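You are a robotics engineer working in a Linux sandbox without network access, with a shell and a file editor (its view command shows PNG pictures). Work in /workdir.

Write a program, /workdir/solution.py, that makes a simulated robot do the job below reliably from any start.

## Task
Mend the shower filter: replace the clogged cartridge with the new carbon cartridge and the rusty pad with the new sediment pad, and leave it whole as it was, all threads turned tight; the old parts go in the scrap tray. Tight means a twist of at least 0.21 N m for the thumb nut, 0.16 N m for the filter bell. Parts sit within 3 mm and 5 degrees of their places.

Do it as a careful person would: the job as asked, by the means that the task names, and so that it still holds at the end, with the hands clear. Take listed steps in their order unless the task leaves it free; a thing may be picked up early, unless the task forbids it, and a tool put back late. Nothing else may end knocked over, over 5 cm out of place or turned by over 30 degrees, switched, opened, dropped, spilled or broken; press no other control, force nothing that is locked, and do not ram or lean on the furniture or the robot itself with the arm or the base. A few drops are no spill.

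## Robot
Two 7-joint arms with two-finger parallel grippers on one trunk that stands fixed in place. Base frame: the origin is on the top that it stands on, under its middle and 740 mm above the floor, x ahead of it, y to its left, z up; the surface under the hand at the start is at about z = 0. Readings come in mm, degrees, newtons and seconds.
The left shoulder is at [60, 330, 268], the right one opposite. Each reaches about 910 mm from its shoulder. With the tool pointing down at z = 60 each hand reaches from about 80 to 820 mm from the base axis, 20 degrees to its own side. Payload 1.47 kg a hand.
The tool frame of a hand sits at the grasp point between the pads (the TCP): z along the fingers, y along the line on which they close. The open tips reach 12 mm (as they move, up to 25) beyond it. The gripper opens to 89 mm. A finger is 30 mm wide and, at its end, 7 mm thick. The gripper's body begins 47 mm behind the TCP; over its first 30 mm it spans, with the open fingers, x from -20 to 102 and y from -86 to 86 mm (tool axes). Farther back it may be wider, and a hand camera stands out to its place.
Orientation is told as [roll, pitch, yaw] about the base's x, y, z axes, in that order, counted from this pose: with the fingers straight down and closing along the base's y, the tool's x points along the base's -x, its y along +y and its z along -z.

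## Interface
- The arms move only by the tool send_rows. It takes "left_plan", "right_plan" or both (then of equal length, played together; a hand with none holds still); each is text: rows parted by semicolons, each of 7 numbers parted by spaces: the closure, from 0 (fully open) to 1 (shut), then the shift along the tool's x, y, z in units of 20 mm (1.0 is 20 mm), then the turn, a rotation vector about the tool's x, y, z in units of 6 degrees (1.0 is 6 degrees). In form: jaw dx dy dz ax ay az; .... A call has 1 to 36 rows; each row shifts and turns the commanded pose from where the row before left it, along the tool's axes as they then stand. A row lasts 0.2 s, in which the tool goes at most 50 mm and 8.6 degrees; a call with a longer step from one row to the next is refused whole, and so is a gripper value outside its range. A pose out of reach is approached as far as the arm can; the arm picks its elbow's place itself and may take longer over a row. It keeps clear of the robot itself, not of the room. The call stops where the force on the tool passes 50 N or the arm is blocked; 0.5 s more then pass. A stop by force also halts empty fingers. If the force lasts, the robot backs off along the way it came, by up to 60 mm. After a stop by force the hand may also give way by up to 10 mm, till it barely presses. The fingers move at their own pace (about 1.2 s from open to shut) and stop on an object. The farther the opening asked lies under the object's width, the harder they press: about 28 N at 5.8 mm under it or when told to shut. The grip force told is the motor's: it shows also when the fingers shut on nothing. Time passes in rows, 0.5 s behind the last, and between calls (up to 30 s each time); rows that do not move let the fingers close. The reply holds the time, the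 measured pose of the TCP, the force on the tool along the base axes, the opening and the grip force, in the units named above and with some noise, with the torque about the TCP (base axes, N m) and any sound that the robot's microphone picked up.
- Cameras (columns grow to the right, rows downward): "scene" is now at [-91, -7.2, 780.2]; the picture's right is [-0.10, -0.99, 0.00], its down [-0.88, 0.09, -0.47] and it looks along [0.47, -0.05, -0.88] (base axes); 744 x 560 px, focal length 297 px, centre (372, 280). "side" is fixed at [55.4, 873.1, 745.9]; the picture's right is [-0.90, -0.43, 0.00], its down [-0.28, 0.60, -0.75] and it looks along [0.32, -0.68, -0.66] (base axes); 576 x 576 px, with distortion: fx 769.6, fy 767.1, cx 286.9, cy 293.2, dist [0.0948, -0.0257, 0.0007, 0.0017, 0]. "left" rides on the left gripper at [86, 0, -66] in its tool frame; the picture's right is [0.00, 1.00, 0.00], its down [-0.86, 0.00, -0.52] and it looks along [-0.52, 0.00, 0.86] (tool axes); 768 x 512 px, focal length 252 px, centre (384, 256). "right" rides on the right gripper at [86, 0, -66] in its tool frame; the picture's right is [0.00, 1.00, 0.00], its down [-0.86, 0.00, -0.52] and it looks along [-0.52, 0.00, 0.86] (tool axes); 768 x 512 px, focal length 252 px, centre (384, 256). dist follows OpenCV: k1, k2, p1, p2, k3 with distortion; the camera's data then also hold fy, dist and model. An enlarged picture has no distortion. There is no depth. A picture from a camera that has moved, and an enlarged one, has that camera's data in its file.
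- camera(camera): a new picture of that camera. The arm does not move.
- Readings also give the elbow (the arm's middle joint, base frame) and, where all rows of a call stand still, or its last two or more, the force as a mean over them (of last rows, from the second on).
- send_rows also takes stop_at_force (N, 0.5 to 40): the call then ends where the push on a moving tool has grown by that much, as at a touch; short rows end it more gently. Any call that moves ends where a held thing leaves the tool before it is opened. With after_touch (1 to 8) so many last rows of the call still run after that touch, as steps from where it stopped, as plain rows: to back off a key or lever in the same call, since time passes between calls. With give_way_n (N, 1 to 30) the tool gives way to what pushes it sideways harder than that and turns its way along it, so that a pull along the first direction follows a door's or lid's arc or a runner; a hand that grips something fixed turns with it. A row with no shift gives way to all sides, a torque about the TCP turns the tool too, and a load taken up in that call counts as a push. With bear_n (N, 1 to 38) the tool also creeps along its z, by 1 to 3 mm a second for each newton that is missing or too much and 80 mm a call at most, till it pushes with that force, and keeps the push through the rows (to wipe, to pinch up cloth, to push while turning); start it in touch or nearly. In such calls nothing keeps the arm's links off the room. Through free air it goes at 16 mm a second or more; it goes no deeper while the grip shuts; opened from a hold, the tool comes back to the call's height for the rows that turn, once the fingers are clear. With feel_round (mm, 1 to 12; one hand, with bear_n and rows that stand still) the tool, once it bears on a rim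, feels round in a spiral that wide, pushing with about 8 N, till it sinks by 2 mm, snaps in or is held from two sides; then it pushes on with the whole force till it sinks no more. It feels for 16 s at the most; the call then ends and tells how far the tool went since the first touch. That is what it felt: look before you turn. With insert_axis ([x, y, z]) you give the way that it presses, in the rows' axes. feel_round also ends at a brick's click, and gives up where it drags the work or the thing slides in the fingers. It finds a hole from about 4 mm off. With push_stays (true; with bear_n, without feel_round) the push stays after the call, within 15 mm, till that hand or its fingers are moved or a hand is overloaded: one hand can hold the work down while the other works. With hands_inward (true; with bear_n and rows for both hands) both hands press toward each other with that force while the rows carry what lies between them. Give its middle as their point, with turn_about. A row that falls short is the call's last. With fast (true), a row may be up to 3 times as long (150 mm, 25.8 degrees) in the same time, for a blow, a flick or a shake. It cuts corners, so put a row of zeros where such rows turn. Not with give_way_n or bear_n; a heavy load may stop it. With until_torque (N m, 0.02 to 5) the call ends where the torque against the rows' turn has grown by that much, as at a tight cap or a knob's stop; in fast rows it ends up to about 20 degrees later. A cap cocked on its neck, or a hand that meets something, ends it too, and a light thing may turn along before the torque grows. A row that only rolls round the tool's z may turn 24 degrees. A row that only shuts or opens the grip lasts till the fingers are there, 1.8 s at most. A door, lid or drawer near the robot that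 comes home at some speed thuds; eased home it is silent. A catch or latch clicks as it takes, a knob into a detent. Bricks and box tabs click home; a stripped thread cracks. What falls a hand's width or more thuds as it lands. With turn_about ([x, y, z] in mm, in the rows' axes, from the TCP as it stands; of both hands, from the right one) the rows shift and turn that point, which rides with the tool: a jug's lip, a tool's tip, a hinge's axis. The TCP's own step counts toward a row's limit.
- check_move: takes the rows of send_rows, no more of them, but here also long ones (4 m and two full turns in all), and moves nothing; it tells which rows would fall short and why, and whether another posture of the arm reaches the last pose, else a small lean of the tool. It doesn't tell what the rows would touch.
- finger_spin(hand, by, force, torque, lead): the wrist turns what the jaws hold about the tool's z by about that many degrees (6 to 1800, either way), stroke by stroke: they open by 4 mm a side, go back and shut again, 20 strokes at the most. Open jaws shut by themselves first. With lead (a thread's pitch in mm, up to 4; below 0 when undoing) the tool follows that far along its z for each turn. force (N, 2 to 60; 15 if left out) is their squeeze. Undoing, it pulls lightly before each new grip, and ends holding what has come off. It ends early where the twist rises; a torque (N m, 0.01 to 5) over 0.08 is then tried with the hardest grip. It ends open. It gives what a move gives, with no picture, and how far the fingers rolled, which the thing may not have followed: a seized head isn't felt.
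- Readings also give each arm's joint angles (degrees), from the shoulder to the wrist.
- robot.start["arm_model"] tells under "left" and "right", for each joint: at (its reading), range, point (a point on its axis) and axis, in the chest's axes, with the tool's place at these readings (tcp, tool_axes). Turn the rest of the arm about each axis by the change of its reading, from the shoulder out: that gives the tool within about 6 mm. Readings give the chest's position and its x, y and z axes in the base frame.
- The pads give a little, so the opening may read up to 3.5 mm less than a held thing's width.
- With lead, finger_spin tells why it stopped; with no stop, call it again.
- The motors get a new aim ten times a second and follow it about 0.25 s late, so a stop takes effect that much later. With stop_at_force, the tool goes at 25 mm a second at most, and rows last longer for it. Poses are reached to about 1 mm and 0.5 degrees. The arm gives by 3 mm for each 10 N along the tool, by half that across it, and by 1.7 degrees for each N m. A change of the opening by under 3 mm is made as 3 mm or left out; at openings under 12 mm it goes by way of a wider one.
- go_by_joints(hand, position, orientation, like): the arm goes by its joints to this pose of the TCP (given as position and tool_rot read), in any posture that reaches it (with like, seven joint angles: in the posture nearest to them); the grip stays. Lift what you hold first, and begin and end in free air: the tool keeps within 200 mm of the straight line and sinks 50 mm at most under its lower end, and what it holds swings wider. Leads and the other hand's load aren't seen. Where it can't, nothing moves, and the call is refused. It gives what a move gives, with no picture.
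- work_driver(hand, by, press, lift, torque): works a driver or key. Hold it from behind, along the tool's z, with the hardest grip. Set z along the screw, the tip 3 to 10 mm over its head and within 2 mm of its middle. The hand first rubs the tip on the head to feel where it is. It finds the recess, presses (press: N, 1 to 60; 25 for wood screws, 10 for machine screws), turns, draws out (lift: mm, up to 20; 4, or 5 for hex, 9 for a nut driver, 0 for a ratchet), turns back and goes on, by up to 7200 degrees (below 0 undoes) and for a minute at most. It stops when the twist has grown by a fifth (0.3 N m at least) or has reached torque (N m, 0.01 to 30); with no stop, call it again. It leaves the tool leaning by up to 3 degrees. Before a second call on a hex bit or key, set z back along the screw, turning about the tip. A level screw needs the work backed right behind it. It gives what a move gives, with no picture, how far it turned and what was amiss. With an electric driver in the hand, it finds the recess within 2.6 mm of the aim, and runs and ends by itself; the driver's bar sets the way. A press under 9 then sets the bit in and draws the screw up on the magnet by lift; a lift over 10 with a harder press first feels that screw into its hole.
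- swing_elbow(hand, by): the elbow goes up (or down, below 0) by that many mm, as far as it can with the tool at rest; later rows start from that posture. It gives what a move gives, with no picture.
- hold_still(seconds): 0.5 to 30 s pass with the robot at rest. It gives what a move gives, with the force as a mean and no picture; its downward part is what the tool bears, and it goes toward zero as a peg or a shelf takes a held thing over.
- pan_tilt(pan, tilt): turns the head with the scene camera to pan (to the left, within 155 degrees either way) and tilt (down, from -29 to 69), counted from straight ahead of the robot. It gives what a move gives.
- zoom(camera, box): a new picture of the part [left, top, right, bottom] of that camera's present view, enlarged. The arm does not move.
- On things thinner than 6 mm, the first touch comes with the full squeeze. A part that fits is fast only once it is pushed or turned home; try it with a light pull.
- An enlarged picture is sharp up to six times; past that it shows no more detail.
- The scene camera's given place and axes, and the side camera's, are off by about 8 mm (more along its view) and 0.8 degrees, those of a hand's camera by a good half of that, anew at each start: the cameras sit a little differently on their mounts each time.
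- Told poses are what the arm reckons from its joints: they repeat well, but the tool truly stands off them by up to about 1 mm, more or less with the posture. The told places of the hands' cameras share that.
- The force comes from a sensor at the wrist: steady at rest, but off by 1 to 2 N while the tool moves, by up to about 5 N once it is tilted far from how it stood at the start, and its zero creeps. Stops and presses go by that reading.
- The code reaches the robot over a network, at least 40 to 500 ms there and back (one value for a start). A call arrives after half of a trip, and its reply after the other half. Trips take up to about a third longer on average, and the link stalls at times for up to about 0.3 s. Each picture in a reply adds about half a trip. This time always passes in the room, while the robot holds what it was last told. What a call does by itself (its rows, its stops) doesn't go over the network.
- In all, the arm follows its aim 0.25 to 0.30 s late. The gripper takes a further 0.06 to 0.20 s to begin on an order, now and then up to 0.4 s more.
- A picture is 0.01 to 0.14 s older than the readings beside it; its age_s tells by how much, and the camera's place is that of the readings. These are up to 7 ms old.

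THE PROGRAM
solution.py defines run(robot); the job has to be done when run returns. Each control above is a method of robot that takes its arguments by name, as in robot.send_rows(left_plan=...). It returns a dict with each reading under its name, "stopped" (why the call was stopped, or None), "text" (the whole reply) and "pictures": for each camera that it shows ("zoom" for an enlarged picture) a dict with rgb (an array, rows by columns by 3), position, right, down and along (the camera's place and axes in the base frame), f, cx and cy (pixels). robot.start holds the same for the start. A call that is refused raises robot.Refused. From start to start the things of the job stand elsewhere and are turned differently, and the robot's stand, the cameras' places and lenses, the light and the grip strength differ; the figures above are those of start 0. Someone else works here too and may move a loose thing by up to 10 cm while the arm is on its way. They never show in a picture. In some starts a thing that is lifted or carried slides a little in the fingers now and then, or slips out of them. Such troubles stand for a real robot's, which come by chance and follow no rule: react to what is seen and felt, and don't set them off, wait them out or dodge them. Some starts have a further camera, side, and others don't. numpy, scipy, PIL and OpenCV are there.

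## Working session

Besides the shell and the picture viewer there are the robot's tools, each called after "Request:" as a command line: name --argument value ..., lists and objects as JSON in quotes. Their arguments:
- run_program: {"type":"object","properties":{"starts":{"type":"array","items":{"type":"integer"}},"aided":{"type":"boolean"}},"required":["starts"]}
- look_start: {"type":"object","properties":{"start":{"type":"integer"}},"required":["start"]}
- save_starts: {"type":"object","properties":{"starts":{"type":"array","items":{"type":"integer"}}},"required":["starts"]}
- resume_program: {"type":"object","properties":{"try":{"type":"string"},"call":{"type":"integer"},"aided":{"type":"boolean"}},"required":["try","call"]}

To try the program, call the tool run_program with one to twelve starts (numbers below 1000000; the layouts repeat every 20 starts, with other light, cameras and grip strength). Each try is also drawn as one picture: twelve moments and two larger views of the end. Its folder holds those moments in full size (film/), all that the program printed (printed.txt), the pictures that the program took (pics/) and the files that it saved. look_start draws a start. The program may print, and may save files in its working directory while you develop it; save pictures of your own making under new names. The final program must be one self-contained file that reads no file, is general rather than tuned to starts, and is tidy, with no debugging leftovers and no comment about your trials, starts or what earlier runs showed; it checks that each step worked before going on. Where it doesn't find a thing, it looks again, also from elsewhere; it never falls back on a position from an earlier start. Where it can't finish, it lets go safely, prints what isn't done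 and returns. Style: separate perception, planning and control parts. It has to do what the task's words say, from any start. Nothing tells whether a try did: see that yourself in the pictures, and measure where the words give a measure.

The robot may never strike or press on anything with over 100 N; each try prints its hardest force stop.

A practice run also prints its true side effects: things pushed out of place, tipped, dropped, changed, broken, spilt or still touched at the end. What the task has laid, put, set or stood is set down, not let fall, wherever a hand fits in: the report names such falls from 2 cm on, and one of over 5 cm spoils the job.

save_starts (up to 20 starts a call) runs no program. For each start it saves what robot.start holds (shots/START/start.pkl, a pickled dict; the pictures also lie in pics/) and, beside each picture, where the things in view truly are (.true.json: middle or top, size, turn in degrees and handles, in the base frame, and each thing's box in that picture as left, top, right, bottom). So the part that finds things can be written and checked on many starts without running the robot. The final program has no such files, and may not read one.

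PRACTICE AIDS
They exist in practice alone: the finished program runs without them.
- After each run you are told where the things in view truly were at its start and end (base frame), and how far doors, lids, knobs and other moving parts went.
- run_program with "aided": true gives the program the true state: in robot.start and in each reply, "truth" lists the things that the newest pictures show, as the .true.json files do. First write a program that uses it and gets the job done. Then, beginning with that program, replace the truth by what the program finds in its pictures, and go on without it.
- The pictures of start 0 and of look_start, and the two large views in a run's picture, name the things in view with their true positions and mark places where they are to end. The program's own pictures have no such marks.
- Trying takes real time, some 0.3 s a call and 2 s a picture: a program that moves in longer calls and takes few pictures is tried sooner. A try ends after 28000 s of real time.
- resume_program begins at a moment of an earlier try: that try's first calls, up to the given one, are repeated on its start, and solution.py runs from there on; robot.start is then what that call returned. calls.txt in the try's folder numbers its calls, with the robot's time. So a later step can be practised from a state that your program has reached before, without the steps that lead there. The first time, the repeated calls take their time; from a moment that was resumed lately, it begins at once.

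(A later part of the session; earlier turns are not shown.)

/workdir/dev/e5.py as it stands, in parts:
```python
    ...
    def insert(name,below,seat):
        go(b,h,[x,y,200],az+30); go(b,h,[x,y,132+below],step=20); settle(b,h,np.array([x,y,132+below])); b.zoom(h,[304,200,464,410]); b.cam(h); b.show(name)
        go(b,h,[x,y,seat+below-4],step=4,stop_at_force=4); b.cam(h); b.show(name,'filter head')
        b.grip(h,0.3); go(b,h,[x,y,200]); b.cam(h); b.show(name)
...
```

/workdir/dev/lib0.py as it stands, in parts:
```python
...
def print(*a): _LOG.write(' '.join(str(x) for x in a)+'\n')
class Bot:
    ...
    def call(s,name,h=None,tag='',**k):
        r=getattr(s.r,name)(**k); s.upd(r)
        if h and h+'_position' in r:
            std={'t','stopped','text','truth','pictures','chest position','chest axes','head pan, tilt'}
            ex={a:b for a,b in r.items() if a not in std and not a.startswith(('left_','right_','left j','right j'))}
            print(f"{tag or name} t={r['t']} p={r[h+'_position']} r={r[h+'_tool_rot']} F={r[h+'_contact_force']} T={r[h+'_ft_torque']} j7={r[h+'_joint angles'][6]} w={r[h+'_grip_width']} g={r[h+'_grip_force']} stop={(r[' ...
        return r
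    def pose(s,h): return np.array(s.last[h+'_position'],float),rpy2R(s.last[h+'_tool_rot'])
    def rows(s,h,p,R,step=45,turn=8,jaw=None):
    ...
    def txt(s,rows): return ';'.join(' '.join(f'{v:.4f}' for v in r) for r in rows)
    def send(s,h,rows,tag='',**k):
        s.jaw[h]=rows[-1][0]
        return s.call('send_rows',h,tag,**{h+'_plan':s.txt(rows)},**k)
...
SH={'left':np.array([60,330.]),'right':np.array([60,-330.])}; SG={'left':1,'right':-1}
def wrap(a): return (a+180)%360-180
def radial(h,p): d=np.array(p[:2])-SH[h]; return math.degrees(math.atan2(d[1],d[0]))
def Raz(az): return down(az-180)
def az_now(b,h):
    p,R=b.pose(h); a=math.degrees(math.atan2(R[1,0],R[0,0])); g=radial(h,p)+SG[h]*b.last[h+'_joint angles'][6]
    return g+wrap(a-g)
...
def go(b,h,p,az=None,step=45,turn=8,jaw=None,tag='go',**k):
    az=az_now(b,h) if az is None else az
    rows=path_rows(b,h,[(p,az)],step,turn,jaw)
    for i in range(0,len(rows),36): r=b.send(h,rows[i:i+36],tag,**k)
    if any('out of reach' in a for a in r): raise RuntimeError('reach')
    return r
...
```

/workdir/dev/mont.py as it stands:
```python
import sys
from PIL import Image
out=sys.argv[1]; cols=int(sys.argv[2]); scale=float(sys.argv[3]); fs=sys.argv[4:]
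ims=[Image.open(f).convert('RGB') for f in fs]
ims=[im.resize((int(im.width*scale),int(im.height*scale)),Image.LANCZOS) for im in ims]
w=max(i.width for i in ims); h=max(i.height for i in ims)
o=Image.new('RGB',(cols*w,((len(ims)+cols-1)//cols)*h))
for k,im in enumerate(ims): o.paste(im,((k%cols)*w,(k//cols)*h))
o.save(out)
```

```bash
cd /workdir && cat > dev/e9.py <<'E'
import re,json
def run(robot):
    b=Bot(robot); meta=[]
    def note(tag,h):
        meta.append(dict(tag=tag,hand=h,p=b.last[h+'_position'],r=b.last[h+'_tool_rot'],w=b.last[h+'_grip_width'],truth=dict(b.truth))); json.dump(meta,open('meta.json','w'))
    def cam(tag,h): v=b.cam(h); note(tag,h); return v
    def zoom(tag,h,box): v=b.zoom(h,box); note(tag,h); return v
    def near(tag,h,X,half):
        p,R=b.pose(h); o=p+R@[86,0,-66]; d=R.T@(np.array(X)-o); a=np.array([-0.5167,0,0.8561]); dn=np.array([-0.8561,0,-0.5167])
        u,v=384+252*d[1]/(d@a),256+252*(d@dn)/(d@a); s=252*half/(d@a)
        zoom(tag,h,[max(0,u-1.5*s),max(0,v-s),min(768,u+1.5*s),min(512,v+s)])
    def joints(h,p,az,like):
        try: b.call('go_by_joints',h,hand=h,position=list(p),orientation=[0,0,wrap(az-180)],like=like); print('   joints',b.last[h+'_joint angles'])
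        except robot.Refused as e: print('REFUSED',e)
    def park(h): joints(h,[250,SG[h]*600,440],SG[h]*30,[40,-55,-42,101,-39,120,20])
    def ok(h,X,rel,lean):
        g=radial(h,X); p,R=b.pose(h); a0=az_now(b,h); rows=[]
        Rg=Raz(g+rel)@Rot.from_euler('y',lean,degrees=True).as_matrix(); X=np.array(X,float); up=X-Rg[:,2]*110
        mid=(p+up)/2; mid[2]=300
        for q,Rq in ((mid,Raz((a0+g+rel)/2)),(up,Rg),(X,Rg)):
            rows.append([0.22,*(R.T@(q-p)/20),*(np.degrees(Rot.from_matrix(R.T@Rq).as_rotvec())/6)]); p,R=q,Rq
        t=robot.check_move(**{h+'_plan':b.txt(rows)}).get(h+' hand would fall short','')
        if not t: return '.'
        k='o' if 'other arm' in t else 'b' if 'body' in t else 'j' if 'joint' in t else 's' if 'stretched' in t else 'x'
        return k.upper() if re.match(r'row [\d, ]*3',t) else k
    for h in ('left','right'):
        p=b.pose(h)[0]; go(b,h,[p[0],p[1],420])
    for h,o in (('left','right'),('right','left')):
        if h=='right': joints(o,[300,100,420],-44,[44,-20,0,108,0,91,0])
        park(o); joints(h,[220,0,400],SG[h]*-180,[60,-20,0,112,0,110,-120])
        b.send(h,[[0,0,0,0,0,0,0]]); cam('over',h)
        for n in ('new carbon cartridge','new sediment pad'): near(n,h,b.truth[n]['centre'],55)
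        near('bell',h,b.truth['filter bell']['centre'],90)
        joints(h,[300,SG[h]*100,400],SG[h]*-44,[44,-20,0,108,0,91,0]); cam('home',h)
        for n in ('new carbon cartridge','new sediment pad'):
            c=b.truth[n]['centre']; X=[c[0],c[1],28 if 'pad' in n else 50]
            d=np.linalg.norm(np.array(X[:2])-SH['left'])
            if d>200: continue
            print(h,n,c,'tilt',b.truth[n]['tilt'],'r',round(np.linalg.norm(np.array(X[:2])-SH[h])),'rad',round(radial(h,X)))
            for lean in (-30,-20,-10,0,10,20,30): print('  lean %3d'%lean,''.join(ok(h,X,rel,lean) for rel in range(-150,151,30)))
    for n,t in b.truth.items(): print(n,t.get('centre'),t.get('yaw'),t.get('tilt'))
E
cat dev/lib0.py dev/e9.py > solution.py; python3 - <<'E'
import json,math,glob
for i in range(20):
    T={}
    for f in glob.glob(f'/workdir/shots/{i}/pics/*.true.json'):
        for t in json.load(open(f))['things']: T[t['name']]=t
    o=[]
    for n in ('filter head','new carbon cartridge','new sediment pad','scrap tray'):
        if n not in T: o.append('-'); continue
        c=T[n]['centre']; o.append(f"({c[0]:.0f},{c[1]:.0f}) t{T[n]['tilt']:2d} L{math.hypot(c[0]-60,c[1]-330):.0f} R{math.hypot(c[0]-60,c[1]+330):.0f}")
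    l=T.get('shower filter leaflet',{}); print(i,' | '.join(o),'| leaf',l.get('centre'),l.get('yaw'))
E
```

```text
0 (205,23) t 0 L340 R382 | (231,246) t16 L191 R601 | (322,256) t 0 L272 R642 | (285,-145) t 0 L526 R291 | leaf [509.0, 392.0, 133.0] -93.0
1 (191,174) t 0 L204 R521 | (238,472) t 0 L228 R822 | (259,381) t 0 L205 R738 | (276,1) t 0 L394 R395 | leaf [491.0, 556.0, 133.0] -93.0
2 (171,-7) t 0 L355 R342 | (188,243) t13 L155 R587 | (283,197) t 0 L260 R572 | (232,-168) t 0 L527 R236 | leaf [455.0, 247.0, 133.0] -90.0
3 (214,71) t 0 L301 R430 | (231,350) t13 L172 R701 | (311,275) t 0 L257 R655 | (285,-95) t 0 L481 R325 | leaf [467.0, 351.0, 133.0] -91.0
4 (145,-22) t 0 L362 R320 | (250,227) t14 L216 R589 | (174,147) t 0 L216 R490 | - | leaf [405.0, 340.0, 133.0] -94.0
5 (251,65) t 0 L327 R439 | (232,337) t13 L172 R689 | (238,215) t 0 L212 R573 | (282,-156) t 0 L534 R282 | leaf [515.0, 311.0, 133.0] -92.0
6 (227,20) t 0 L352 R388 | (285,270) t 0 L233 R641 | (315,184) t 0 L294 R574 | (280,-193) t 0 L567 R259 | leaf [484.0, 327.0, 133.0] -94.0
7 (107,-114) t 0 L446 R221 | (136,194) t12 L156 R529 | (154,110) t 0 L239 R450 | (187,-307) t 0 L650 R129 | leaf [393.0, 263.0, 133.0] -82.0
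8 (180,-46) t 0 L395 R308 | (332,227) t 0 L291 R620 | (293,54) t 0 L361 R449 | (297,-234) t 0 L612 R256 | leaf [514.0, 275.0, 133.0] -91.0
9 (230,128) t 0 L264 R489 | (256,328) t 0 L196 R687 | (334,214) t18 L298 R609 | (288,-79) t 0 L468 R339 | leaf [497.0, 330.0, 133.0] -88.0
10 (165,-15) t 0 L361 R332 | (252,279) t 0 L199 R639 | (299,184) t16 L280 R567 | (239,-189) t 0 L549 R228 | leaf [446.0, 330.0, 133.0] -89.0
11 (179,179) t 0 L192 R523 | (240,452) t 0 L217 R802 | (322,321) t13 L262 R702 | (296,8) t 0 L399 R412 | leaf [501.0, 540.0, 133.0] -90.0
12 (161,-35) t 0 L379 R312 | (167,240) t17 L140 R580 | (213,104) t 0 L273 R460 | - | leaf None None
13 (131,68) t 0 L271 R404 | (246,341) t13 L186 R696 | (140,193) t17 L159 R529 | - | leaf [410.0, 349.0, 133.0] -89.0
14 (238,82) t 0 L305 R449 | (323,370) t14 L266 R748 | (313,259) t 0 L263 R641 | (300,-95) t 0 L488 R336 | leaf [508.0, 432.0, 133.0] -89.0
15 (178,-25) t 0 L374 R327 | (263,129) t 0 L286 R502 | (347,93) t14 L372 R511 | (284,-193) t 0 L569 R263 | leaf [497.0, 274.0, 133.0] -87.0
16 (229,85) t 0 L298 R448 | (229,335) t13 L169 R686 | (270,219) t 0 L238 R588 | (280,-88) t 0 L472 R327 | leaf [490.0, 404.0, 133.0] -96.0
17 (178,7) t 0 L344 R357 | (181,260) t14 L140 R602 | (207,130) t 0 L248 R483 | (241,-181) t 0 L542 R234 | leaf [450.0, 308.0, 133.0] -88.0
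18 (276,101) t 0 L315 R482 | (290,374) t 0 L234 R741 | (255,292) t 0 L199 R652 | (282,-87) t 0 L472 R329 | leaf [485.0, 448.0, 133.0] -91.0
19 (173,15) t 0 L335 R363 | (192,276) t 0 L143 R620 | (173,158) t 0 L206 R501 | (185,-168) t 0 L513 R205 | leaf [392.0, 349.0, 133.0] -96.0
```

Request:
run_program --starts '[22,23,27,32,33,36,37,39]' --aided true

```text
start 22: the program ran to its end; ended at 103 s after 175 calls; force stops 0; side effects: none; picture: runs/012_start22/film.png
truly, at the start (base frame, mm): filter head middle [171.0, -7.0, 64.0], turned -84.0 degrees; new carbon cartridge middle [188.0, 243.0, 26.0], turned -21.0 degrees; mineral ring middle [171.0, -7.0, 96.0], turned -84.0 degrees; new sediment pad middle [283.0, 197.0, 14.0], turned 128.0 degrees; thumb nut middle [171.0, -7.0, 123.0], turned -84.0 degrees; filter bell middle [171.0, -7.0, 102.0], turned -84.0 degrees; clogged cartridge middle [171.0, -7.0, 67.0], turned -84.0 degrees; rusty pad middle [171.0, -7.0, 110.0], turned -84.0 degrees; scrap top [232.0, -168.0, 4.0], turned -90.0 degrees; yellow t-shirt middle [420.0, -96.0, 28.0], its own corners (two of the hem, then the upper outer ends) [[357.0, -78.0, 2.0], [386.0, -165.0, 2.0], [416.0, -192.0, 1.0], [376.0, -14.0, 1.0]], the middle of its top edge [520.0, -117.0, 2.0], 20% lying open; folded blue t-shirt middle [417.0, -425.0, 31.0], turned -89.0 degrees; folded blue t-shirt middle [427.0, -420.0, 10.0], turned -91.0 degrees; scrap tray middle [232.0, -168.0, 15.0], turned -90.0 degrees; shower filter leaflet middle [455.0, 247.0, 133.0], turned -90.0 degrees; iron heat dial middle [770.0, -125.0, 218.0], turned to 0.0 degrees (shut 0.0, open 270.0); spares board middle [245.0, 209.0, 4.0], turned -94.0 degrees
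truly, at the end (base frame, mm): filter head middle [171.0, -7.0, 64.0], turned -84.0 degrees; new carbon cartridge middle [188.0, 243.0, 26.0], turned -21.0 degrees; mineral ring middle [171.0, -7.0, 96.0], turned -84.0 degrees; new sediment pad middle [283.0, 197.0, 14.0], turned 128.0 degrees; thumb nut middle [171.0, -7.0, 123.0], turned -84.0 degrees; filter bell middle [171.0, -7.0, 102.0], turned -84.0 degrees; clogged cartridge middle [171.0, -7.0, 67.0], turned -84.0 degrees; rusty pad middle [171.0, -7.0, 110.0], turned -84.0 degrees; scrap top [232.0, -168.0, 4.0], turned -90.0 degrees; yellow t-shirt middle [420.0, -96.0, 28.0], its own corners (two of the hem, then the upper outer ends) [[357.0, -78.0, 2.0], [386.0, -165.0, 2.0], [416.0, -192.0, 1.0], [376.0, -14.0, 1.0]], the middle of its top edge [520.0, -117.0, 2.0], 20% lying open; scrap tray middle [232.0, -168.0, 15.0], turned -90.0 degrees
truly, parts that move: iron heat dial turns from 0 (shut) to 270 (open) degrees: 0 at the start, 0 to 0 on the way, 0 at the end

start 23: the program ran to its end; ended at 81 s after 175 calls; force stops 0; side effects: none; picture: runs/012_start23/film.png
truly, at the start (base frame, mm): filter head middle [214.0, 71.0, 64.0], turned -71.0 degrees; new carbon cartridge middle [230.0, 350.0, 26.0], turned -110.0 degrees; mineral ring middle [214.0, 71.0, 96.0], turned -71.0 degrees; new sediment pad middle [311.0, 276.0, 14.0], turned -57.0 degrees; thumb nut middle [214.0, 71.0, 123.0], turned -71.0 degrees; filter bell middle [214.0, 71.0, 102.0], turned -71.0 degrees; clogged cartridge middle [214.0, 71.0, 67.0], turned -71.0 degrees; rusty pad middle [214.0, 71.0, 110.0], turned -71.0 degrees; scrap top [285.0, -95.0, 4.0], turned -90.0 degrees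; shower filter leaflet middle [467.0, 351.0, 133.0], turned -91.0 degrees; scrap tray middle [285.0, -95.0, 15.0], turned -90.0 degrees; yellow t-shirt middle [470.0, 4.0, 28.0], its own corners (two of the hem, then the upper outer ends) [[407.0, 22.0, 2.0], [436.0, -65.0, 2.0], [466.0, -92.0, 1.0], [426.0, 86.0, 1.0]], the middle of its top edge [570.0, -17.0, 2.0], 20% lying open; spares board middle [290.0, 291.0, 4.0], turned -92.0 degrees; folded blue t-shirt middle [467.0, -325.0, 31.0], turned -89.0 degrees; folded blue t-shirt middle [477.0, -320.0, 10.0], turned -91.0 degrees
truly, at the end (base frame, mm): filter head middle [214.0, 71.0, 64.0], turned -71.0 degrees; new carbon cartridge middle [230.0, 350.0, 26.0], turned -110.0 degrees; mineral ring middle [214.0, 71.0, 96.0], turned -71.0 degrees; new sediment pad middle [311.0, 276.0, 14.0], turned -57.0 degrees; thumb nut middle [214.0, 71.0, 123.0], turned -71.0 degrees; filter bell middle [214.0, 71.0, 102.0], turned -71.0 degrees; clogged cartridge middle [214.0, 71.0, 67.0], turned -71.0 degrees; rusty pad middle [214.0, 71.0, 110.0], turned -71.0 degrees; scrap top [285.0, -95.0, 4.0], turned -90.0 degrees; scrap tray middle [285.0, -95.0, 15.0], turned -90.0 degrees; yellow t-shirt middle [470.0, 4.0, 28.0], its own corners (two of the hem, then the upper outer ends) [[407.0, 22.0, 2.0], [436.0, -65.0, 2.0], [466.0, -92.0, 1.0], [426.0, 86.0, 1.0]], the middle of its top edge [570.0, -17.0, 2.0], 20% lying open

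start 27: the program ran to its end; ended at 67 s after 175 calls; force stops 0; side effects: none; picture: runs/012_start27/film.png
truly, at the start (base frame, mm): filter head middle [107.0, -114.0, 64.0], turned -107.0 degrees; new carbon cartridge middle [136.0, 194.0, 26.0], turned 69.0 degrees; mineral ring middle [107.0, -114.0, 96.0], turned -107.0 degrees; new sediment pad middle [154.0, 110.0, 14.0], turned -123.0 degrees; thumb nut middle [107.0, -114.0, 123.0], turned -107.0 degrees; filter bell middle [107.0, -114.0, 102.0], turned -107.0 degrees; clogged cartridge middle [107.0, -114.0, 67.0], turned -107.0 degrees; rusty pad middle [107.0, -114.0, 110.0], turned -107.0 degrees; scrap top [187.0, -307.0, 4.0], turned -95.0 degrees; iron heat dial middle [720.0, -225.0, 218.0], turned to 0.0 degrees (shut 0.0, open 270.0); yellow t-shirt middle [370.0, -196.0, 28.0], its own corners (two of the hem, then the upper outer ends) [[307.0, -178.0, 2.0], [336.0, -265.0, 2.0], [366.0, -292.0, 1.0], [326.0, -114.0, 1.0]], the middle of its top edge [470.0, -217.0, 2.0], 20% lying open; iron middle [720.0, -240.0, 215.0], turned 90.0 degrees; folded blue t-shirt middle [367.0, -525.0, 31.0], turned -89.0 degrees; folded blue t-shirt middle [377.0, -521.0, 10.0], turned -91.0 degrees; scrap tray middle [187.0, -307.0, 15.0], turned -95.0 degrees; shower filter leaflet middle [393.0, 263.0, 133.0], turned -82.0 degrees
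truly, at the end (base frame, mm): filter head middle [107.0, -114.0, 64.0], turned -107.0 degrees; new carbon cartridge middle [136.0, 194.0, 26.0], turned 69.0 degrees; mineral ring middle [107.0, -114.0, 96.0], turned -107.0 degrees; new sediment pad middle [154.0, 110.0, 14.0], turned -123.0 degrees; thumb nut middle [107.0, -114.0, 123.0], turned -107.0 degrees; filter bell middle [107.0, -114.0, 102.0], turned -107.0 degrees; clogged cartridge middle [107.0, -114.0, 67.0], turned -107.0 degrees; rusty pad middle [107.0, -114.0, 110.0], turned -107.0 degrees; scrap top [187.0, -307.0, 4.0], turned -95.0 degrees; yellow t-shirt middle [370.0, -196.0, 28.0], its own corners (two of the hem, then the upper outer ends) [[307.0, -178.0, 2.0], [336.0, -265.0, 2.0], [366.0, -292.0, 1.0], [326.0, -114.0, 1.0]], the middle of its top edge [470.0, -217.0, 2.0], 20% lying open
truly, parts that move: iron heat dial turns from 0 (shut) to 270 (open) degrees: 0 at the start, 0 to 0 on the way, 0 at the end

start 32: the program crashed; ended at 3 s after 2 calls; force stops 0; side effects: none; picture: runs/012_start32/film.png
truly, at the start (base frame, mm): filter head middle [161.0, -35.0, 64.0], turned -76.0 degrees; new carbon cartridge middle [167.0, 240.0, 27.0], turned 35.0 degrees; mineral ring middle [161.0, -35.0, 96.0], turned -76.0 degrees; new sediment pad middle [213.0, 104.0, 14.0], turned -130.0 degrees; thumb nut middle [161.0, -35.0, 123.0], turned -76.0 degrees; filter bell middle [161.0, -35.0, 102.0], turned -76.0 degrees; clogged cartridge middle [161.0, -35.0, 67.0], turned -76.0 degrees; rusty pad middle [161.0, -35.0, 110.0], turned -76.0 degrees; scrap top [184.0, -208.0, 4.0], turned -98.0 degrees; iron heat dial middle [720.0, -175.0, 218.0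], turned to 0.0 degrees (shut 0.0, open 270.0); iron middle [720.0, -190.0, 215.0], turned 90.0 degrees; ironing board middle [720.0, -500.0, -301.0], turned 90.0 degrees; creased napkin middle [718.0, -598.0, 140.0], its own corners [[874.0, -758.0, 140.0], [868.0, -455.0, 141.0], [581.0, -449.0, 141.0], [587.0, -752.0, 140.0]], 100% lying open; folded blue t-shirt middle [367.0, -475.0, 31.0], turned -89.0 degrees; folded blue t-shirt middle [377.0, -471.0, 10.0], turned -91.0 degrees; yellow t-shirt middle [370.0, -146.0, 28.0], its own corners (two of the hem, then the upper outer ends) [[307.0, -128.0, 2.0], [336.0, -215.0, 2.0], [366.0, -242.0, 1.0], [326.0, -64.0, 1.0]], the middle of its top edge [470.0, -167.0, 2.0], 20% lying open
truly, at the end (base frame, mm): filter head middle [161.0, -35.0, 64.0], turned -76.0 degrees; new carbon cartridge middle [167.0, 240.0, 27.0], turned 35.0 degrees; mineral ring middle [161.0, -35.0, 96.0], turned -76.0 degrees; new sediment pad middle [213.0, 104.0, 14.0], turned -130.0 degrees; thumb nut middle [161.0, -35.0, 123.0], turned -76.0 degrees; filter bell middle [161.0, -35.0, 102.0], turned -76.0 degrees; clogged cartridge middle [161.0, -35.0, 67.0], turned -76.0 degrees; rusty pad middle [161.0, -35.0, 110.0], turned -76.0 degrees; scrap top [184.0, -208.0, 4.0], turned -98.0 degrees; iron heat dial middle [720.0, -175.0, 218.0], turned to 0.0 degrees (shut 0.0, open 270.0); iron middle [720.0, -190.0, 215.0], turned 90.0 degrees; ironing board middle [720.0, -500.0, -301.0], turned 90.0 degrees; creased napkin middle [718.0, -598.0, 140.0], its own corners [[874.0, -758.0, 140.0], [868.0, -455.0, 141.0], [581.0, -449.0, 141.0], [587.0, -752.0, 140.0]], 100% lying open; yellow t-shirt middle [370.0, -146.0, 28.0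], its own corners (two of the hem, then the upper outer ends) [[307.0, -128.0, 2.0], [336.0, -215.0, 2.0], [366.0, -242.0, 1.0], [326.0, -64.0, 1.0]], the middle of its top edge [470.0, -167.0, 2.0], 20% lying open; shower filter leaflet middle [376.0, 299.0, 133.0], turned -95.0 degrees; spares board middle [190.0, 147.0, 4.0], turned -88.0 degrees
truly, parts that move: iron heat dial turns from 0 (shut) to 270 (open) degrees: 0 at the start, 0 to 0 on the way, 0 at the end
Traceback (most recent call last):
  File "solution.py", line 104, in run
    p=b.pose(h)[0]; go(b,h,[p[0],p[1],420])
                    ~~^^^^^^^^^^^^^^^^^^^^^
  File "solution.py", line 71, in go
    if any('out of reach' in a for a in r): raise RuntimeError('reach')
                                            ^^^^^^^^^^^^^^^^^^^^^^^^^^^
RuntimeError: reach

start 33: the program ran to its end; ended at 87 s after 329 calls; force stops 0; side effects: none; picture: runs/012_start33/film.png
truly, at the start (base frame, mm): filter head middle [131.0, 68.0, 64.0], turned -86.0 degrees; new carbon cartridge middle [246.0, 341.0, 26.0], turned 136.0 degrees; mineral ring middle [131.0, 68.0, 96.0], turned -86.0 degrees; new sediment pad middle [140.0, 193.0, 13.0], turned -19.0 degrees; thumb nut middle [131.0, 68.0, 123.0], turned -86.0 degrees; filter bell middle [131.0, 68.0, 102.0], turned -86.0 degrees; clogged cartridge middle [131.0, 68.0, 67.0], turned -86.0 degrees; rusty pad middle [131.0, 68.0, 110.0], turned -86.0 degrees; scrap top [189.0, -124.0, 4.0], turned -105.0 degrees; shower filter leaflet middle [410.0, 349.0, 133.0], turned -88.0 degrees; yellow t-shirt middle [370.0, -46.0, 28.0], its own corners (two of the hem, then the upper outer ends) [[307.0, -28.0, 2.0], [336.0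, -115.0, 2.0], [366.0, -142.0, 1.0], [326.0, 36.0, 1.0]], the middle of its top edge [470.0, -67.0, 2.0], 20% lying open; spares board middle [190.0, 245.0, 4.0], turned -90.0 degrees; scrap tray middle [189.0, -124.0, 15.0], turned -105.0 degrees; iron heat dial middle [720.0, -75.0, 218.0], turned to 0.0 degrees (shut 0.0, open 270.0)
truly, at the end (base frame, mm): filter head middle [131.0, 68.0, 64.0], turned -86.0 degrees; new carbon cartridge middle [246.0, 341.0, 26.0], turned 136.0 degrees; mineral ring middle [131.0, 68.0, 96.0], turned -86.0 degrees; new sediment pad middle [140.0, 193.0, 13.0], turned -19.0 degrees; thumb nut middle [131.0, 68.0, 123.0], turned -86.0 degrees; filter bell middle [131.0, 68.0, 102.0], turned -86.0 degrees; clogged cartridge middle [131.0, 68.0, 67.0], turned -86.0 degrees; rusty pad middle [131.0, 68.0, 110.0], turned -86.0 degrees; scrap top [189.0, -124.0, 4.0], turned -105.0 degrees; yellow t-shirt middle [370.0, -46.0, 28.0], its own corners (two of the hem, then the upper outer ends) [[307.0, -28.0, 2.0], [336.0, -115.0, 2.0], [366.0, -142.0, 1.0], [326.0, 36.0, 1.0]], the middle of its top edge [470.0, -67.0, 2.0], 20% lying open; scrap tray middle [189.0, -124.0, 15.0], turned -105.0 degrees
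truly, parts that move: iron heat dial turns from 0 (shut) to 270 (open) degrees: 0 at the start, 0 to 0 on the way, 0 at the end

start 36: the program ran to its end; ended at 31 s after 175 calls; force stops 0; side effects: none; picture: runs/012_start36/film.png
truly, at the start (base frame, mm): filter head middle [228.0, 85.0, 64.0], turned -68.0 degrees; new carbon cartridge middle [228.0, 335.0, 26.0], turned -51.0 degrees; mineral ring middle [228.0, 85.0, 96.0], turned -68.0 degrees; new sediment pad middle [270.0, 219.0, 14.0], turned -143.0 degrees; thumb nut middle [228.0, 85.0, 123.0], turned -68.0 degrees; filter bell middle [228.0, 85.0, 102.0], turned -68.0 degrees; clogged cartridge middle [228.0, 85.0, 67.0], turned -68.0 degrees; rusty pad middle [228.0, 85.0, 110.0], turned -68.0 degrees; scrap top [280.0, -88.0, 4.0], turned -91.0 degrees; shower filter leaflet middle [489.0, 404.0, 133.0], turned -96.0 degrees; yellow t-shirt middle [470.0, 4.0, 28.0], its own corners (two of the hem, then the upper outer ends) [[407.0, 22.0, 2.0], [436.0, -65.0, 2.0], [466.0, -92.0, 1.0], [426.0, 86.0, 1.0]], the middle of its top edge [570.0, -17.0, 2.0], 20% lying open; scrap tray middle [280.0, -88.0, 15.0], turned -91.0 degrees; spares board middle [281.0, 294.0, 4.0], turned -101.0 degrees; folded blue t-shirt middle [467.0, -325.0, 31.0], turned -89.0 degrees; folded blue t-shirt middle [477.0, -320.0, 10.0], turned -91.0 degrees
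truly, at the end (base frame, mm): filter head middle [228.0, 85.0, 64.0], turned -68.0 degrees; new carbon cartridge middle [228.0, 335.0, 26.0], turned -51.0 degrees; mineral ring middle [228.0, 85.0, 96.0], turned -68.0 degrees; new sediment pad middle [270.0, 219.0, 14.0], turned -143.0 degrees; thumb nut middle [228.0, 85.0, 123.0], turned -68.0 degrees; filter bell middle [228.0, 85.0, 102.0], turned -68.0 degrees; clogged cartridge middle [228.0, 85.0, 67.0], turned -68.0 degrees; rusty pad middle [228.0, 85.0, 110.0], turned -68.0 degrees; scrap top [280.0, -88.0, 4.0], turned -91.0 degrees; scrap tray middle [280.0, -88.0, 15.0], turned -91.0 degrees; yellow t-shirt middle [470.0, 4.0, 28.0], its own corners (two of the hem, then the upper outer ends) [[407.0, 22.0, 2.0], [436.0, -65.0, 2.0], [466.0, -92.0, 1.0], [426.0, 86.0, 1.0]], the middle of its top edge [570.0, -17.0, 2.0], 20% lying open

start 37: the program ran to its end; ended at 44 s after 175 calls; force stops 0; side effects: none; picture: runs/012_start37/film.png
truly, at the start (base frame, mm): filter head middle [178.0, 7.0, 64.0], turned -116.0 degrees; new carbon cartridge middle [181.0, 260.0, 26.0], turned 81.0 degrees; mineral ring middle [178.0, 7.0, 96.0], turned -116.0 degrees; new sediment pad middle [207.0, 130.0, 14.0], turned 27.0 degrees; thumb nut middle [178.0, 7.0, 123.0], turned -116.0 degrees; filter bell middle [178.0, 7.0, 102.0], turned -116.0 degrees; clogged cartridge middle [178.0, 7.0, 67.0], turned -116.0 degrees; rusty pad middle [178.0, 7.0, 110.0], turned -116.0 degrees; scrap top [241.0, -181.0, 4.0], turned -95.0 degrees; yellow t-shirt middle [420.0, -96.0, 28.0], its own corners (two of the hem, then the upper outer ends) [[357.0, -78.0, 2.0], [386.0,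 -165.0, 2.0], [416.0, -192.0, 1.0], [376.0, -14.0, 1.0]], the middle of its top edge [520.0, -117.0, 2.0], 20% lying open; folded blue t-shirt middle [417.0, -425.0, 31.0], turned -89.0 degrees; scrap tray middle [241.0, -181.0, 15.0], turned -95.0 degrees; folded blue t-shirt middle [427.0, -420.0, 10.0], turned -91.0 degrees; shower filter leaflet middle [450.0, 308.0, 133.0], turned -88.0 degrees; spares board middle [240.0, 195.0, 4.0], turned -90.0 degrees; iron heat dial middle [770.0, -125.0, 218.0], turned to 0.0 degrees (shut 0.0, open 270.0)
truly, at the end (base frame, mm): filter head middle [178.0, 7.0, 64.0], turned -116.0 degrees; new carbon cartridge middle [181.0, 260.0, 26.0], turned 81.0 degrees; mineral ring middle [178.0, 7.0, 96.0], turned -116.0 degrees; new sediment pad middle [207.0, 130.0, 14.0], turned 27.0 degrees; thumb nut middle [178.0, 7.0, 123.0], turned -116.0 degrees; filter bell middle [178.0, 7.0, 102.0], turned -116.0 degrees; clogged cartridge middle [178.0, 7.0, 67.0], turned -116.0 degrees; rusty pad middle [178.0, 7.0, 110.0], turned -116.0 degrees; scrap top [241.0, -181.0, 4.0], turned -95.0 degrees; yellow t-shirt middle [420.0, -96.0, 28.0], its own corners (two of the hem, then the upper outer ends) [[357.0, -78.0, 2.0], [386.0, -165.0, 2.0], [416.0, -192.0, 1.0], [376.0, -14.0, 1.0]], the middle of its top edge [520.0, -117.0, 2.0], 20% lying open; scrap tray middle [241.0, -181.0, 15.0], turned -95.0 degrees
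truly, parts that move: iron heat dial turns from 0 (shut) to 270 (open) degrees: 0 at the start, 0 to 0 on the way, 0 at the end

start 39: the program ran to its end; ended at 39 s after 175 calls; force stops 0; side effects: none; picture: runs/012_start39/film.png
truly, at the start (base frame, mm): filter head middle [173.0, 15.0, 64.0], turned -129.0 degrees; new carbon cartridge middle [192.0, 276.0, 29.0], turned 10.0 degrees; mineral ring middle [173.0, 15.0, 96.0], turned -129.0 degrees; new sediment pad middle [173.0, 158.0, 14.0], turned -17.0 degrees; thumb nut middle [173.0, 15.0, 123.0], turned -129.0 degrees; filter bell middle [173.0, 15.0, 102.0], turned -129.0 degrees; clogged cartridge middle [173.0, 15.0, 67.0], turned -129.0 degrees; rusty pad middle [173.0, 15.0, 110.0], turned -129.0 degrees; scrap top [186.0, -168.0, 4.0], turned -90.0 degrees; yellow t-shirt middle [370.0, -96.0, 28.0], its own corners (two of the hem, then the upper outer ends) [[307.0, -78.0, 2.0], [336.0, -165.0, 2.0], [366.0, -192.0, 1.0], [326.0, -14.0, 1.0]], the middle of its top edge [470.0, -117.0, 2.0], 20% lying open; shower filter leaflet middle [392.0, 349.0, 133.0], turned -96.0 degrees; scrap tray middle [186.0, -168.0, 15.0], turned -90.0 degrees; iron heat dial middle [720.0, -125.0, 218.0], turned to 0.0 degrees (shut 0.0, open 270.0); spares board middle [194.0, 204.0, 4.0], turned -91.0 degrees; iron middle [720.0, -140.0, 215.0], turned 90.0 degrees; folded blue t-shirt middle [367.0, -425.0, 31.0], turned -89.0 degrees
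truly, at the end (base frame, mm): filter head middle [173.0, 15.0, 64.0], turned -129.0 degrees; new carbon cartridge middle [192.0, 276.0, 29.0], turned 10.0 degrees; mineral ring middle [173.0, 15.0, 96.0], turned -129.0 degrees; new sediment pad middle [173.0, 158.0, 14.0], turned -17.0 degrees; thumb nut middle [173.0, 15.0, 123.0], turned -129.0 degrees; filter bell middle [173.0, 15.0, 102.0], turned -129.0 degrees; clogged cartridge middle [173.0, 15.0, 67.0], turned -129.0 degrees; rusty pad middle [173.0, 15.0, 110.0], turned -129.0 degrees; scrap top [186.0, -168.0, 4.0], turned -90.0 degrees; yellow t-shirt middle [370.0, -96.0, 28.0], its own corners (two of the hem, then the upper outer ends) [[307.0, -78.0, 2.0], [336.0, -165.0, 2.0], [366.0, -192.0, 1.0], [326.0, -14.0, 1.0]], the middle of its top edge [470.0, -117.0, 2.0], 20% lying open; scrap tray middle [186.0, -168.0, 15.0], turned -90.0 degrees
truly, parts that move: iron heat dial turns from 0 (shut) to 270 (open) degrees: 0 at the start, 0 to 0 on the way, 0 at the end
```

```bash
cd /workdir && for s in 22 23 27 32 33 36 37 39; do echo == $s; grep -E "^(left|right) new|^  lean|REFUSED" runs/012_start$s/log.txt | cut -c1-200; done; cat runs/012_start32/log.txt | cut -c1-400; grep joints runs/012_start22/log.txt | cut -c1-150; python3 -c "
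import pickle
for i in range(20):
    s=pickle.load(open(f'shots/{i}/start.pkl','rb')); print(i,s['left_position'],s['left_joint angles'][6],s['right_position'],s['right_joint angles'][6])"
```

```text
== 22
left new carbon cartridge [188.0, 243.0, 26.0] tilt 13 r 155 rad -34
  lean -30 BB......BBB
  lean -20 BB......BBB
  lean -10 BJJ.....BBB
  lean   0 JJBJJJJJBJB
  lean  10 ..BBBBBJJ..
  lean  20 ..BBBBBB...
  lean  30 ..BBBBBB...
right new carbon cartridge [188.0, 243.0, 26.0] tilt 13 r 587 rad 77
  lean -30 ....SSOOOOB
  lean -20 .....OOOOOB
  lean -10 .....O.OO.O
  lean   0 ....O..OO.O
  lean  10 .o..O..O...
  lean  20 OOOOB......
  lean  30 OOOOB.....S
== 23
left new carbon cartridge [230.0, 350.0, 26.0] tilt 13 r 171 rad 7
  lean -30 BB.......BB
  lean -20 BJ.......BB
  lean -10 JJ.......JB
  lean   0 .........BB
  lean  10 ...JJJJJ...
  lean  20 ...BBBBJ...
  lean  30 ...BBBBB...
right new carbon cartridge [230.0, 350.0, 26.0] tilt 13 r 701 rad 76
  lean -30 ..sSSSSSOOO
  lean -20 ...SSSSSOOo
  lean -10 ...SSSSSOO.
  lean   0 ........OO.
  lean  10 SS.o.....SS
  lean  20 SSOOO....SS
  lean  30 SOOOO...sSS
== 27
left new carbon cartridge [136.0, 194.0, 26.0] tilt 12 r 156 rad -61
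  lean -30 BB.......BB
  lean -20 BB.......BB
  lean -10 BJJ.....JBB
  lean   0 JJJJJJJJJJB
  lean  10 ..JBBBBJJ..
  lean  20 ...BBBBB...
  lean  30 ...BBBBB...
right new carbon cartridge [136.0, 194.0, 26.0] tilt 12 r 529 rad 82
  lean -30 ....OOOOO..
  lean -20 ....OOOOO..
  lean -10 ....O.OOO..
  lean   0 ......OOO..
  lean  10 OOo...B...O
  lean  20 OOO.......O
  lean  30 OOO.......O
== 32
== 33
left new carbon cartridge [246.0, 341.0, 26.0] tilt 13 r 186 rad 3
  lean -30 BJ.......JB
  lean -20 JJ.......JJ
  lean -10 JJ.......JB
  lean   0 ..........J
  lean  10 ...JJJJJ...
  lean  20 ...JJBJJ...
  lean  30 ...JBBJJ...
left new sediment pad [140.0, 193.0, 13.0] tilt 17 r 159 rad -60
  lean -30 BB......BBB
  lean -20 BB......BBB
  lean -10 BJJ.....JBB
  lean   0 JJJJJJJJJJJ
  lean  10 ..JBJBJJJB.
  lean  20 ..BBJBBBB..
  lean  30 ..BBJBBB...
right new carbon cartridge [246.0, 341.0, 26.0] tilt 13 r 696 rad 75
  lean -30 ...SSSSSOOo
  lean -20 ...SSSSSOO.
  lean -10 ...SSSSSOO.
  lean   0 ...........
  lean  10 SS.......SS
  lean  20 SSOO.....SS
  lean  30 SSOOO....SS
right new sediment pad [140.0, 193.0, 13.0] tilt 17 r 529 rad 81
  lean -30 ....BOOOO..
  lean -20 ....OOOOO..
  lean -10 ......OO...
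  lean   0 ......OO...
  lean  10 .o........o
  lean  20 OOO.......O
  lean  30 OOO.......B
== 36
left new carbon cartridge [228.0, 335.0, 26.0] tilt 13 r 168 rad 2
  lean -30 BB.......BB
  lean -20 BB.......BB
  lean -10 JJ.......JB
  lean   0 ..........J
  lean  10 ...JJBJJ...
  lean  20 ...BBBBB...
  lean  30 ...BBBBB...
right new carbon cartridge [228.0, 335.0, 26.0] tilt 13 r 686 rad 76
  lean -30 ...SSSSSOOO
  lean -20 ...SSSSSOO.
  lean -10 ...sSSSsOO.
  lean   0 ........OO.
  lean  10 Ssoo.....sS
  lean  20 SSOOO....SS
  lean  30 SOOOO....SS
== 37
left new carbon cartridge [181.0, 260.0, 26.0] tilt 14 r 140 rad -30
  lean -30 BBB.....BBB
  lean -20 BBB.....BBB
  lean -10 BBB.....BBB
  lean   0 BJBJJJJJBJB
  lean  10 J.BBBBBBBJB
  lean  20 ..BBBBBBB..
  lean  30 ..BBBBBBB..
right new carbon cartridge [181.0, 260.0, 26.0] tilt 14 r 602 rad 78
  lean -30 ....SSOOOOB
  lean -20 ....SOOOOOO
  lean -10 ....OOOOOOO
  lean   0 ....OO.OO.O
  lean  10 OOOOOB.OO.O
  lean  20 OOOOO..B..S
  lean  30 OOOOB.....S
== 39
left new carbon cartridge [192.0, 276.0, 29.0] tilt 0 r 143 rad -22
  lean -30 BBB.....BBB
  lean -20 BBB.....BBB
  lean -10 BBB.....BBB
  lean   0 BJBJJJJJBJB
  lean  10 ..BBBBBBBJJ
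  lean  20 ..BBBBBBB..
  lean  30 ..BBBBBBB..
right new carbon cartridge [192.0, 276.0, 29.0] tilt 0 r 620 rad 78
  lean -30 ...sSSOOOOO
  lean -20 ....SOOOOOO
  lean -10 ....BOOOOoO
  lean   0 ....OO.OO.O
  lean  10 OOOOOB.OO.B
  lean  20 OOOOOB.BB.S
  lean  30 OOOOO....sS
go t=1.0 p=[319.0,30.5,419.7] r=[-0.2,-0.2,0.0] F=[-0.1,-0.1,0.3] T=[0.03,-0.01,-0.01] j7=-132.3 w=88.7 g=0.1 stop= 
go t=3.1 p=[665.3,-330.3,395.8] r=[-0.1,-0.1,0.1] F=[0.1,-0.5,0.3] T=[0.07,0.03,0.02] j7=-173.0 w=88.7 g=0.1 stop= {'right hand out of reach,approached as f': 'row 5 (row 5: joint 7 at its end (1 is at the shoulder); short by 24.0 mm and 0.0 degrees)'}
go_by_joints t=7.0 p=[249.9,-600.5,440.3] r=[0.0,0.2,149.9] F=[0.1,0.0,0.1] T=[0.0,0.01,0.0] j7=18.4 w=88.8 g=0.0 stop= 
   joints [36.4, -52.6, -42.6, 101.4, -37.2, 116.8, 18.4]
go_by_joints t=8.9 p=[219.7,0.1,399.9] r=[0.0,-0.1,0.0] F=[0.1,-0.1,0.0] T=[0.02,0.03,-0.02] j7=-121.2 w=88.8 g=0.0 stop= 
   joints [44.1, -20.9, 15.4, 108.6, 5.3, 91.5, -121.2]
go_by_joints t=16.4 p=[300.3,99.9,400.4] r=[0.0,0.0,136.1] F=[-0.2,0.0,0.0] T=[0.0,-0.04,-0.01] j7=-0.7 w=88.8 g=0.0 stop= 
   joints [42.1, -26.2, 1.2, 113.6, 0.6, 92.6, -0.7]
go_by_joints t=53.8 p=[300.2,99.8,419.7] r=[0.0,0.0,136.0] F=[-0.2,0.1,-0.3] T=[-0.02,-0.01,-0.01] j7=-0.8 w=88.8 g=0.1 stop= 
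   joints [41.9, -25.1, 1.3, 109.5, 0.6, 95.6, -0.8]
go_by_joints t=55.8 p=[249.4,601.5,439.1] r=[0.5,-0.2,-149.8] F=[-0.3,0.2,0.1] T=[-0.01,-0.04,0.0] j7=18.3 w=88.8 g=0.1 stop= 
   joints [36.5, -52.6, -43.1, 101.2, -36.8, 116.8, 18.3]
go_by_joints t=59.7 p=[219.7,-0.1,400.1] r=[0.0,-0.1,0.0] F=[0.1,-0.1,0.2] T=[0.01,0.0,0.0] j7=-121.3 w=88.8 g=0.0 stop= 
   joints [44.2, -20.8, 15.4, 108.5, 5.3, 91.6, -121.3]
go_by_joints t=67.2 p=[300.4,-100.0,399.8] r=[0.0,0.0,-136.0] F=[0.3,0.2,0.1] T=[-0.04,0.04,0.0] j7=-0.8 w=88.8 g=0.1 stop= 
   joints [42.3, -26.3, 1.0, 113.7, 0.5, 92.5, -0.8]
0 [365.6, 139.8, 372.2] -139.2 [364.3, -144.3, 322.8] -138.2
1 [399.8, 532.8, 331.3] 145.1 [462.8, 5.0, 305.3] -139.1
2 [376.2, 109.4, 315.0] -141.1 [332.1, -207.6, 378.7] -137.7
3 [376.9, 268.3, 307.4] -156.9 [459.4, -52.7, 342.5] -145.2
4 [386.3, 68.5, 297.1] -141.0 [329.3, -324.9, 385.7] -138.2
5 [340.6, 193.2, 372.9] -137.5 [373.7, -116.0, 312.5] -139.8
6 [443.9, 131.9, 284.0] -149.3 [361.1, -151.8, 319.5] -138.2
7 [383.8, -76.4, 332.0] -127.9 [433.7, -330.2, 331.8] 164.4
8 [390.2, 32.4, 309.6] -138.4 [360.6, -289.7, 380.0] -138.0
9 [448.6, 462.6, 311.7] 156.8 [462.5, -20.3, 311.2] -141.4
10 [385.7, 66.6, 342.7] -140.9 [314.5, -233.6, 383.1] -138.0
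11 [380.3, 515.6, 316.8] 146.6 [387.5, 60.4, 311.0] -129.5
12 [462.4, -17.7, 343.2] -137.4 [550.4, -330.3, 343.8] -155.3
13 [340.7, 313.6, 375.6] -149.6 [463.1, -11.4, 383.4] -140.2
14 [394.5, 313.2, 303.1] -139.4 [376.9, -105.7, 343.0] -141.8
15 [480.7, 92.9, 300.0] -150.5 [347.7, -305.3, 391.8] -139.9
16 [401.9, 351.3, 324.5] -149.7 [384.6, -73.0, 295.7] -141.5
17 [381.0, 90.8, 388.0] -141.2 [416.4, -202.6, 307.4] -138.4
18 [447.4, 419.7, 331.3] 164.2 [381.8, -86.0, 309.9] -141.1
19 [368.2, 134.0, 366.3] -138.9 [344.1, -186.9, 371.3] -138.3
```

```bash
cd /workdir
cat > dev/data.py <<'E'
import json,glob,os,numpy as np
from PIL import Image
def pic(f):
    d=json.load(open(f[:-4]+'.json')); d['rgb']=np.array(Image.open(f).convert('RGB')); d['file']=f; return d
def run_pics(folder):
    m=json.load(open(folder+'/meta.json')); fs=[f for f in sorted(glob.glob(folder+'/pics/*.png')) if not os.path.basename(f).startswith('000')]
    for e,f in zip(m,fs): e['file']=f
    return [e for e in m if 'file' in e]
def proj(p,X):
    d=np.array(X,float)-p['position']
    return np.stack([p['cx']+p['f']*(d@p['right'])/(d@p['along']),p['cy']+p['f']*(d@p['down'])/(d@p['along'])],-1)
E
cat > dev/col.py <<'E'
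import sys; sys.path.insert(0,'dev')
from data import *
import cv2
def samp(p,X):
    uv=proj(p,X).round().astype(int); h,w=p['rgb'].shape[:2]; k=(uv[:,0]>=0)&(uv[:,0]<w)&(uv[:,1]>=0)&(uv[:,1]<h)
    return np.median(p['rgb'][uv[k,1],uv[k,0]],0) if k.sum()>5 else np.zeros(3)
def ring(c,r,z): a=np.linspace(0,6.28,40); return np.c_[c[0]+r*np.cos(a),c[1]+r*np.sin(a),0*a+z]
def lc(c): c=c+2.; return np.array([np.log(c[0]/c[1]),np.log(c[2]/c[1]),np.log(c[1])])
for d in sorted(glob.glob('runs/01[02]_start*')):
    if not os.path.exists(d+'/meta.json'): continue
    for e in run_pics(d):
        if e['tag'] not in('over','home'): continue
        p=pic(e['file']); T=e['truth']
        g=np.mgrid[60:300:6,-250:300:6].reshape(2,-1).T; wood=samp(p,np.c_[g,0*g[:,0]])
        o=[]
        for n,r in (('new sediment pad',15),('new carbon cartridge',15),('filter bell',25),('scrap tray',25),('spares board',20)):
            c=T[n]['centre']; z={'filter bell':147,'scrap tray':4,'spares board':8}.get(n,c[2]+T[n]['size'][2]/2)
            s=samp(p,ring(c,r,z)); o.append(' '.join('%5.2f'%v for v in lc(s)-lc(wood)))
        print(d[-7:],e['hand'][0],e['tag'],wood.astype(int),' | '.join(o))
E
python3 dev/col.py; python3 dev/mont.py v/a.png 4 0.5 $(for s in 22 23 27 33 36 37 39; do ls runs/012_start$s/pics/*_left.png | sed -n 2p;  ls runs/012_start$s/pics/*_right.png | sed -n 2p; done)
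```

```text
start12 r over [176 163 143] -0.09  0.14  0.36 | -0.47  0.51 -0.29 | -0.09  0.14  0.27 |  0.66  0.15 -0.58 | -0.05  0.03  0.23
start13 r over [181 163 137] -0.09  0.14  0.32 | -0.48  0.46 -0.29 | -0.08  0.14  0.27 |  0.65  0.15 -0.63 | -0.03  0.02  0.20
_start7 r over [200 188 163] -0.06  0.14  0.30 | -0.42  0.51 -0.28 | -0.06  0.14  0.29 |  0.74  0.12 -0.78 | -0.03  0.02  0.18
_start9 r over [185 164 133] -0.09  0.16  0.38 | -0.43  0.57 -0.26 | -0.09  0.17  0.33 |  0.78  0.14 -0.86 | -0.02  0.00  0.16
start22 l over [204 175 146] -0.11  0.15  0.33 | -0.49  0.59 -0.44 | -0.11  0.15  0.26 |  0.58  0.13 -0.50 | -0.05  0.02  0.16
start22 l home [220 191 161] -0.14  0.16  0.28 | -0.39  0.44 -0.32 | -0.14  0.17  0.28 |  0.67  0.13 -0.62 | -0.08  0.04  0.22
start22 r over [201 180 148] -0.11  0.17  0.35 | -0.40  0.52 -0.25 | -0.08  0.15  0.28 |  0.75  0.12 -0.79 | -0.03  0.04  0.22
start22 r home [225 197 161] -0.13  0.20  0.26 | -0.44  0.53 -0.26 | -0.13  0.20  0.26 |  0.61  0.14 -0.55 | -0.08  0.05  0.20
start23 l over [168 156 134] -0.09  0.14  0.37 | -0.46  0.50 -0.30 | -0.09  0.14  0.29 |  0.84  0.15 -0.95 | -0.04  0.03  0.24
start23 l home [180 167 143] -0.09  0.15  0.30 | -0.50  0.60 -0.44 | -0.09  0.15  0.31 |  0.59  0.15 -0.51 | -0.04  0.02  0.14
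start23 r over [196 176 151] -0.08  0.14  0.34 | -0.31  0.45 -0.45 | -0.08  0.13  0.32 |  0.81  0.14 -0.98 | -0.03  0.02  0.17
start23 r home [188 167 142] -0.12  0.16 -4.44 | -0.12  0.16 -4.44 | -0.09  0.15  0.33 |  0.53  0.16 -0.47 | -0.12  0.16 -4.44
start27 l over [177 168 147] -0.07  0.13  0.36 | -0.39  0.52 -0.28 | -0.07  0.13  0.28 |  0.70  0.15 -0.65 | -0.03  0.02  0.21
start27 l home [192 183 160] -0.07  0.13  0.32 | -0.41  0.53 -0.30 | -0.06  0.12  0.27 |  0.67  0.14 -0.63 | -0.02  0.01  0.16
start27 r over [200 185 156] -0.08  0.15  0.32 | -0.41  0.53 -0.29 | -0.08  0.14  0.31 |  0.74  0.13 -0.77 | -0.03  0.02  0.20
start27 r home [198 183 155] -0.08  0.12  0.33 | -0.42  0.58 -1.01 | -0.07  0.12  0.31 |  0.74  0.13 -0.74 | -0.03  0.02  0.19
start33 l over [168 162 144] -0.10  0.14  0.29 | -0.53  0.60 -0.37 | -0.10  0.14  0.36 |  0.58  0.17 -0.50 | -0.04 -0.01  0.08
start33 l home [175 169 149] -0.10  0.14  0.36 | -0.53  0.63 -0.46 | -0.10  0.14  0.36 |  0.69  0.18 -0.63 | -0.05  0.03  0.21
start33 r over [171 154 134] -0.09  0.13  0.34 | -0.51  0.56 -0.27 | -0.09  0.14  0.32 |  0.61  0.17 -0.57 | -0.04  0.03  0.23
start33 r home [180 162 140] -0.09  0.14  0.34 | -0.10  0.14 -4.41 | -0.10  0.14  0.33 |  0.65  0.18 -0.60 | -0.04  0.02  0.21
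start36 l over [177 169 146] -0.08  0.14  0.40 | -0.46  0.43 -0.27 | -0.07  0.15  0.29 |  0.84  0.16 -0.98 | -0.03  0.05  0.28
start36 l home [185 175 151] -0.09  0.15  0.31 | -0.48  0.60 -0.48 | -0.08  0.15  0.27 |  0.58  0.16 -0.52 | -0.03  0.01  0.11
start36 r over [175 163 140] -0.07  0.14  0.34 | -0.46  0.55 -0.29 | -0.07  0.14  0.30 |  0.84  0.13 -0.98 | -0.01  0.01  0.15
start36 r home [172 158 134] -0.08  0.15  0.37 | -0.08  0.16 -4.38 | -0.09  0.14  0.33 |  0.52  0.15 -0.47 | -0.08  0.16 -4.38
start37 l over [174 149 121] -0.10  0.16  0.37 | -0.49  0.61 -0.48 | -0.11  0.15  0.30 |  0.62  0.14 -0.53 | -0.05  0.02  0.18
start37 l home [184 160 131] -0.09  0.15  0.35 | -0.45  0.57 -0.34 | -0.09  0.15  0.33 |  0.67  0.13 -0.65 | -0.04  0.04  0.21
start37 r over [191 173 145] -0.08  0.15  0.35 | -0.44  0.54 -0.26 | -0.09  0.15  0.29 |  0.76  0.12 -0.77 | -0.04  0.03  0.21
start37 r home [196 176 147] -0.09  0.15  0.35 | -0.44  0.52 -0.24 | -0.10  0.15  0.29 |  0.62  0.14 -0.58 | -0.05  0.02  0.19
start39 l over [166 149 122] -0.11  0.16  0.42 | -0.55  0.64 -0.47 | -0.11  0.16  0.38 |  0.61  0.15 -0.48 | -0.05  0.01  0.16
start39 l home [190 172 141] -0.10  0.17  0.39 | -0.47  0.60 -0.33 | -0.10  0.16  0.33 |  0.71  0.15 -0.66 | -0.05  0.03  0.21
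start39 r over [188 163 133] -0.10  0.15  0.40 | -0.50  0.57 -0.25 | -0.10  0.16  0.36 |  0.66  0.16 -0.60 | -0.05  0.03  0.21
start39 r home [182 158 127] -0.10  0.17  0.42 | -0.48  0.58 -0.18 | -0.10  0.17  0.39 |  0.70  0.17 -0.65 | -0.04  0.02  0.20
```

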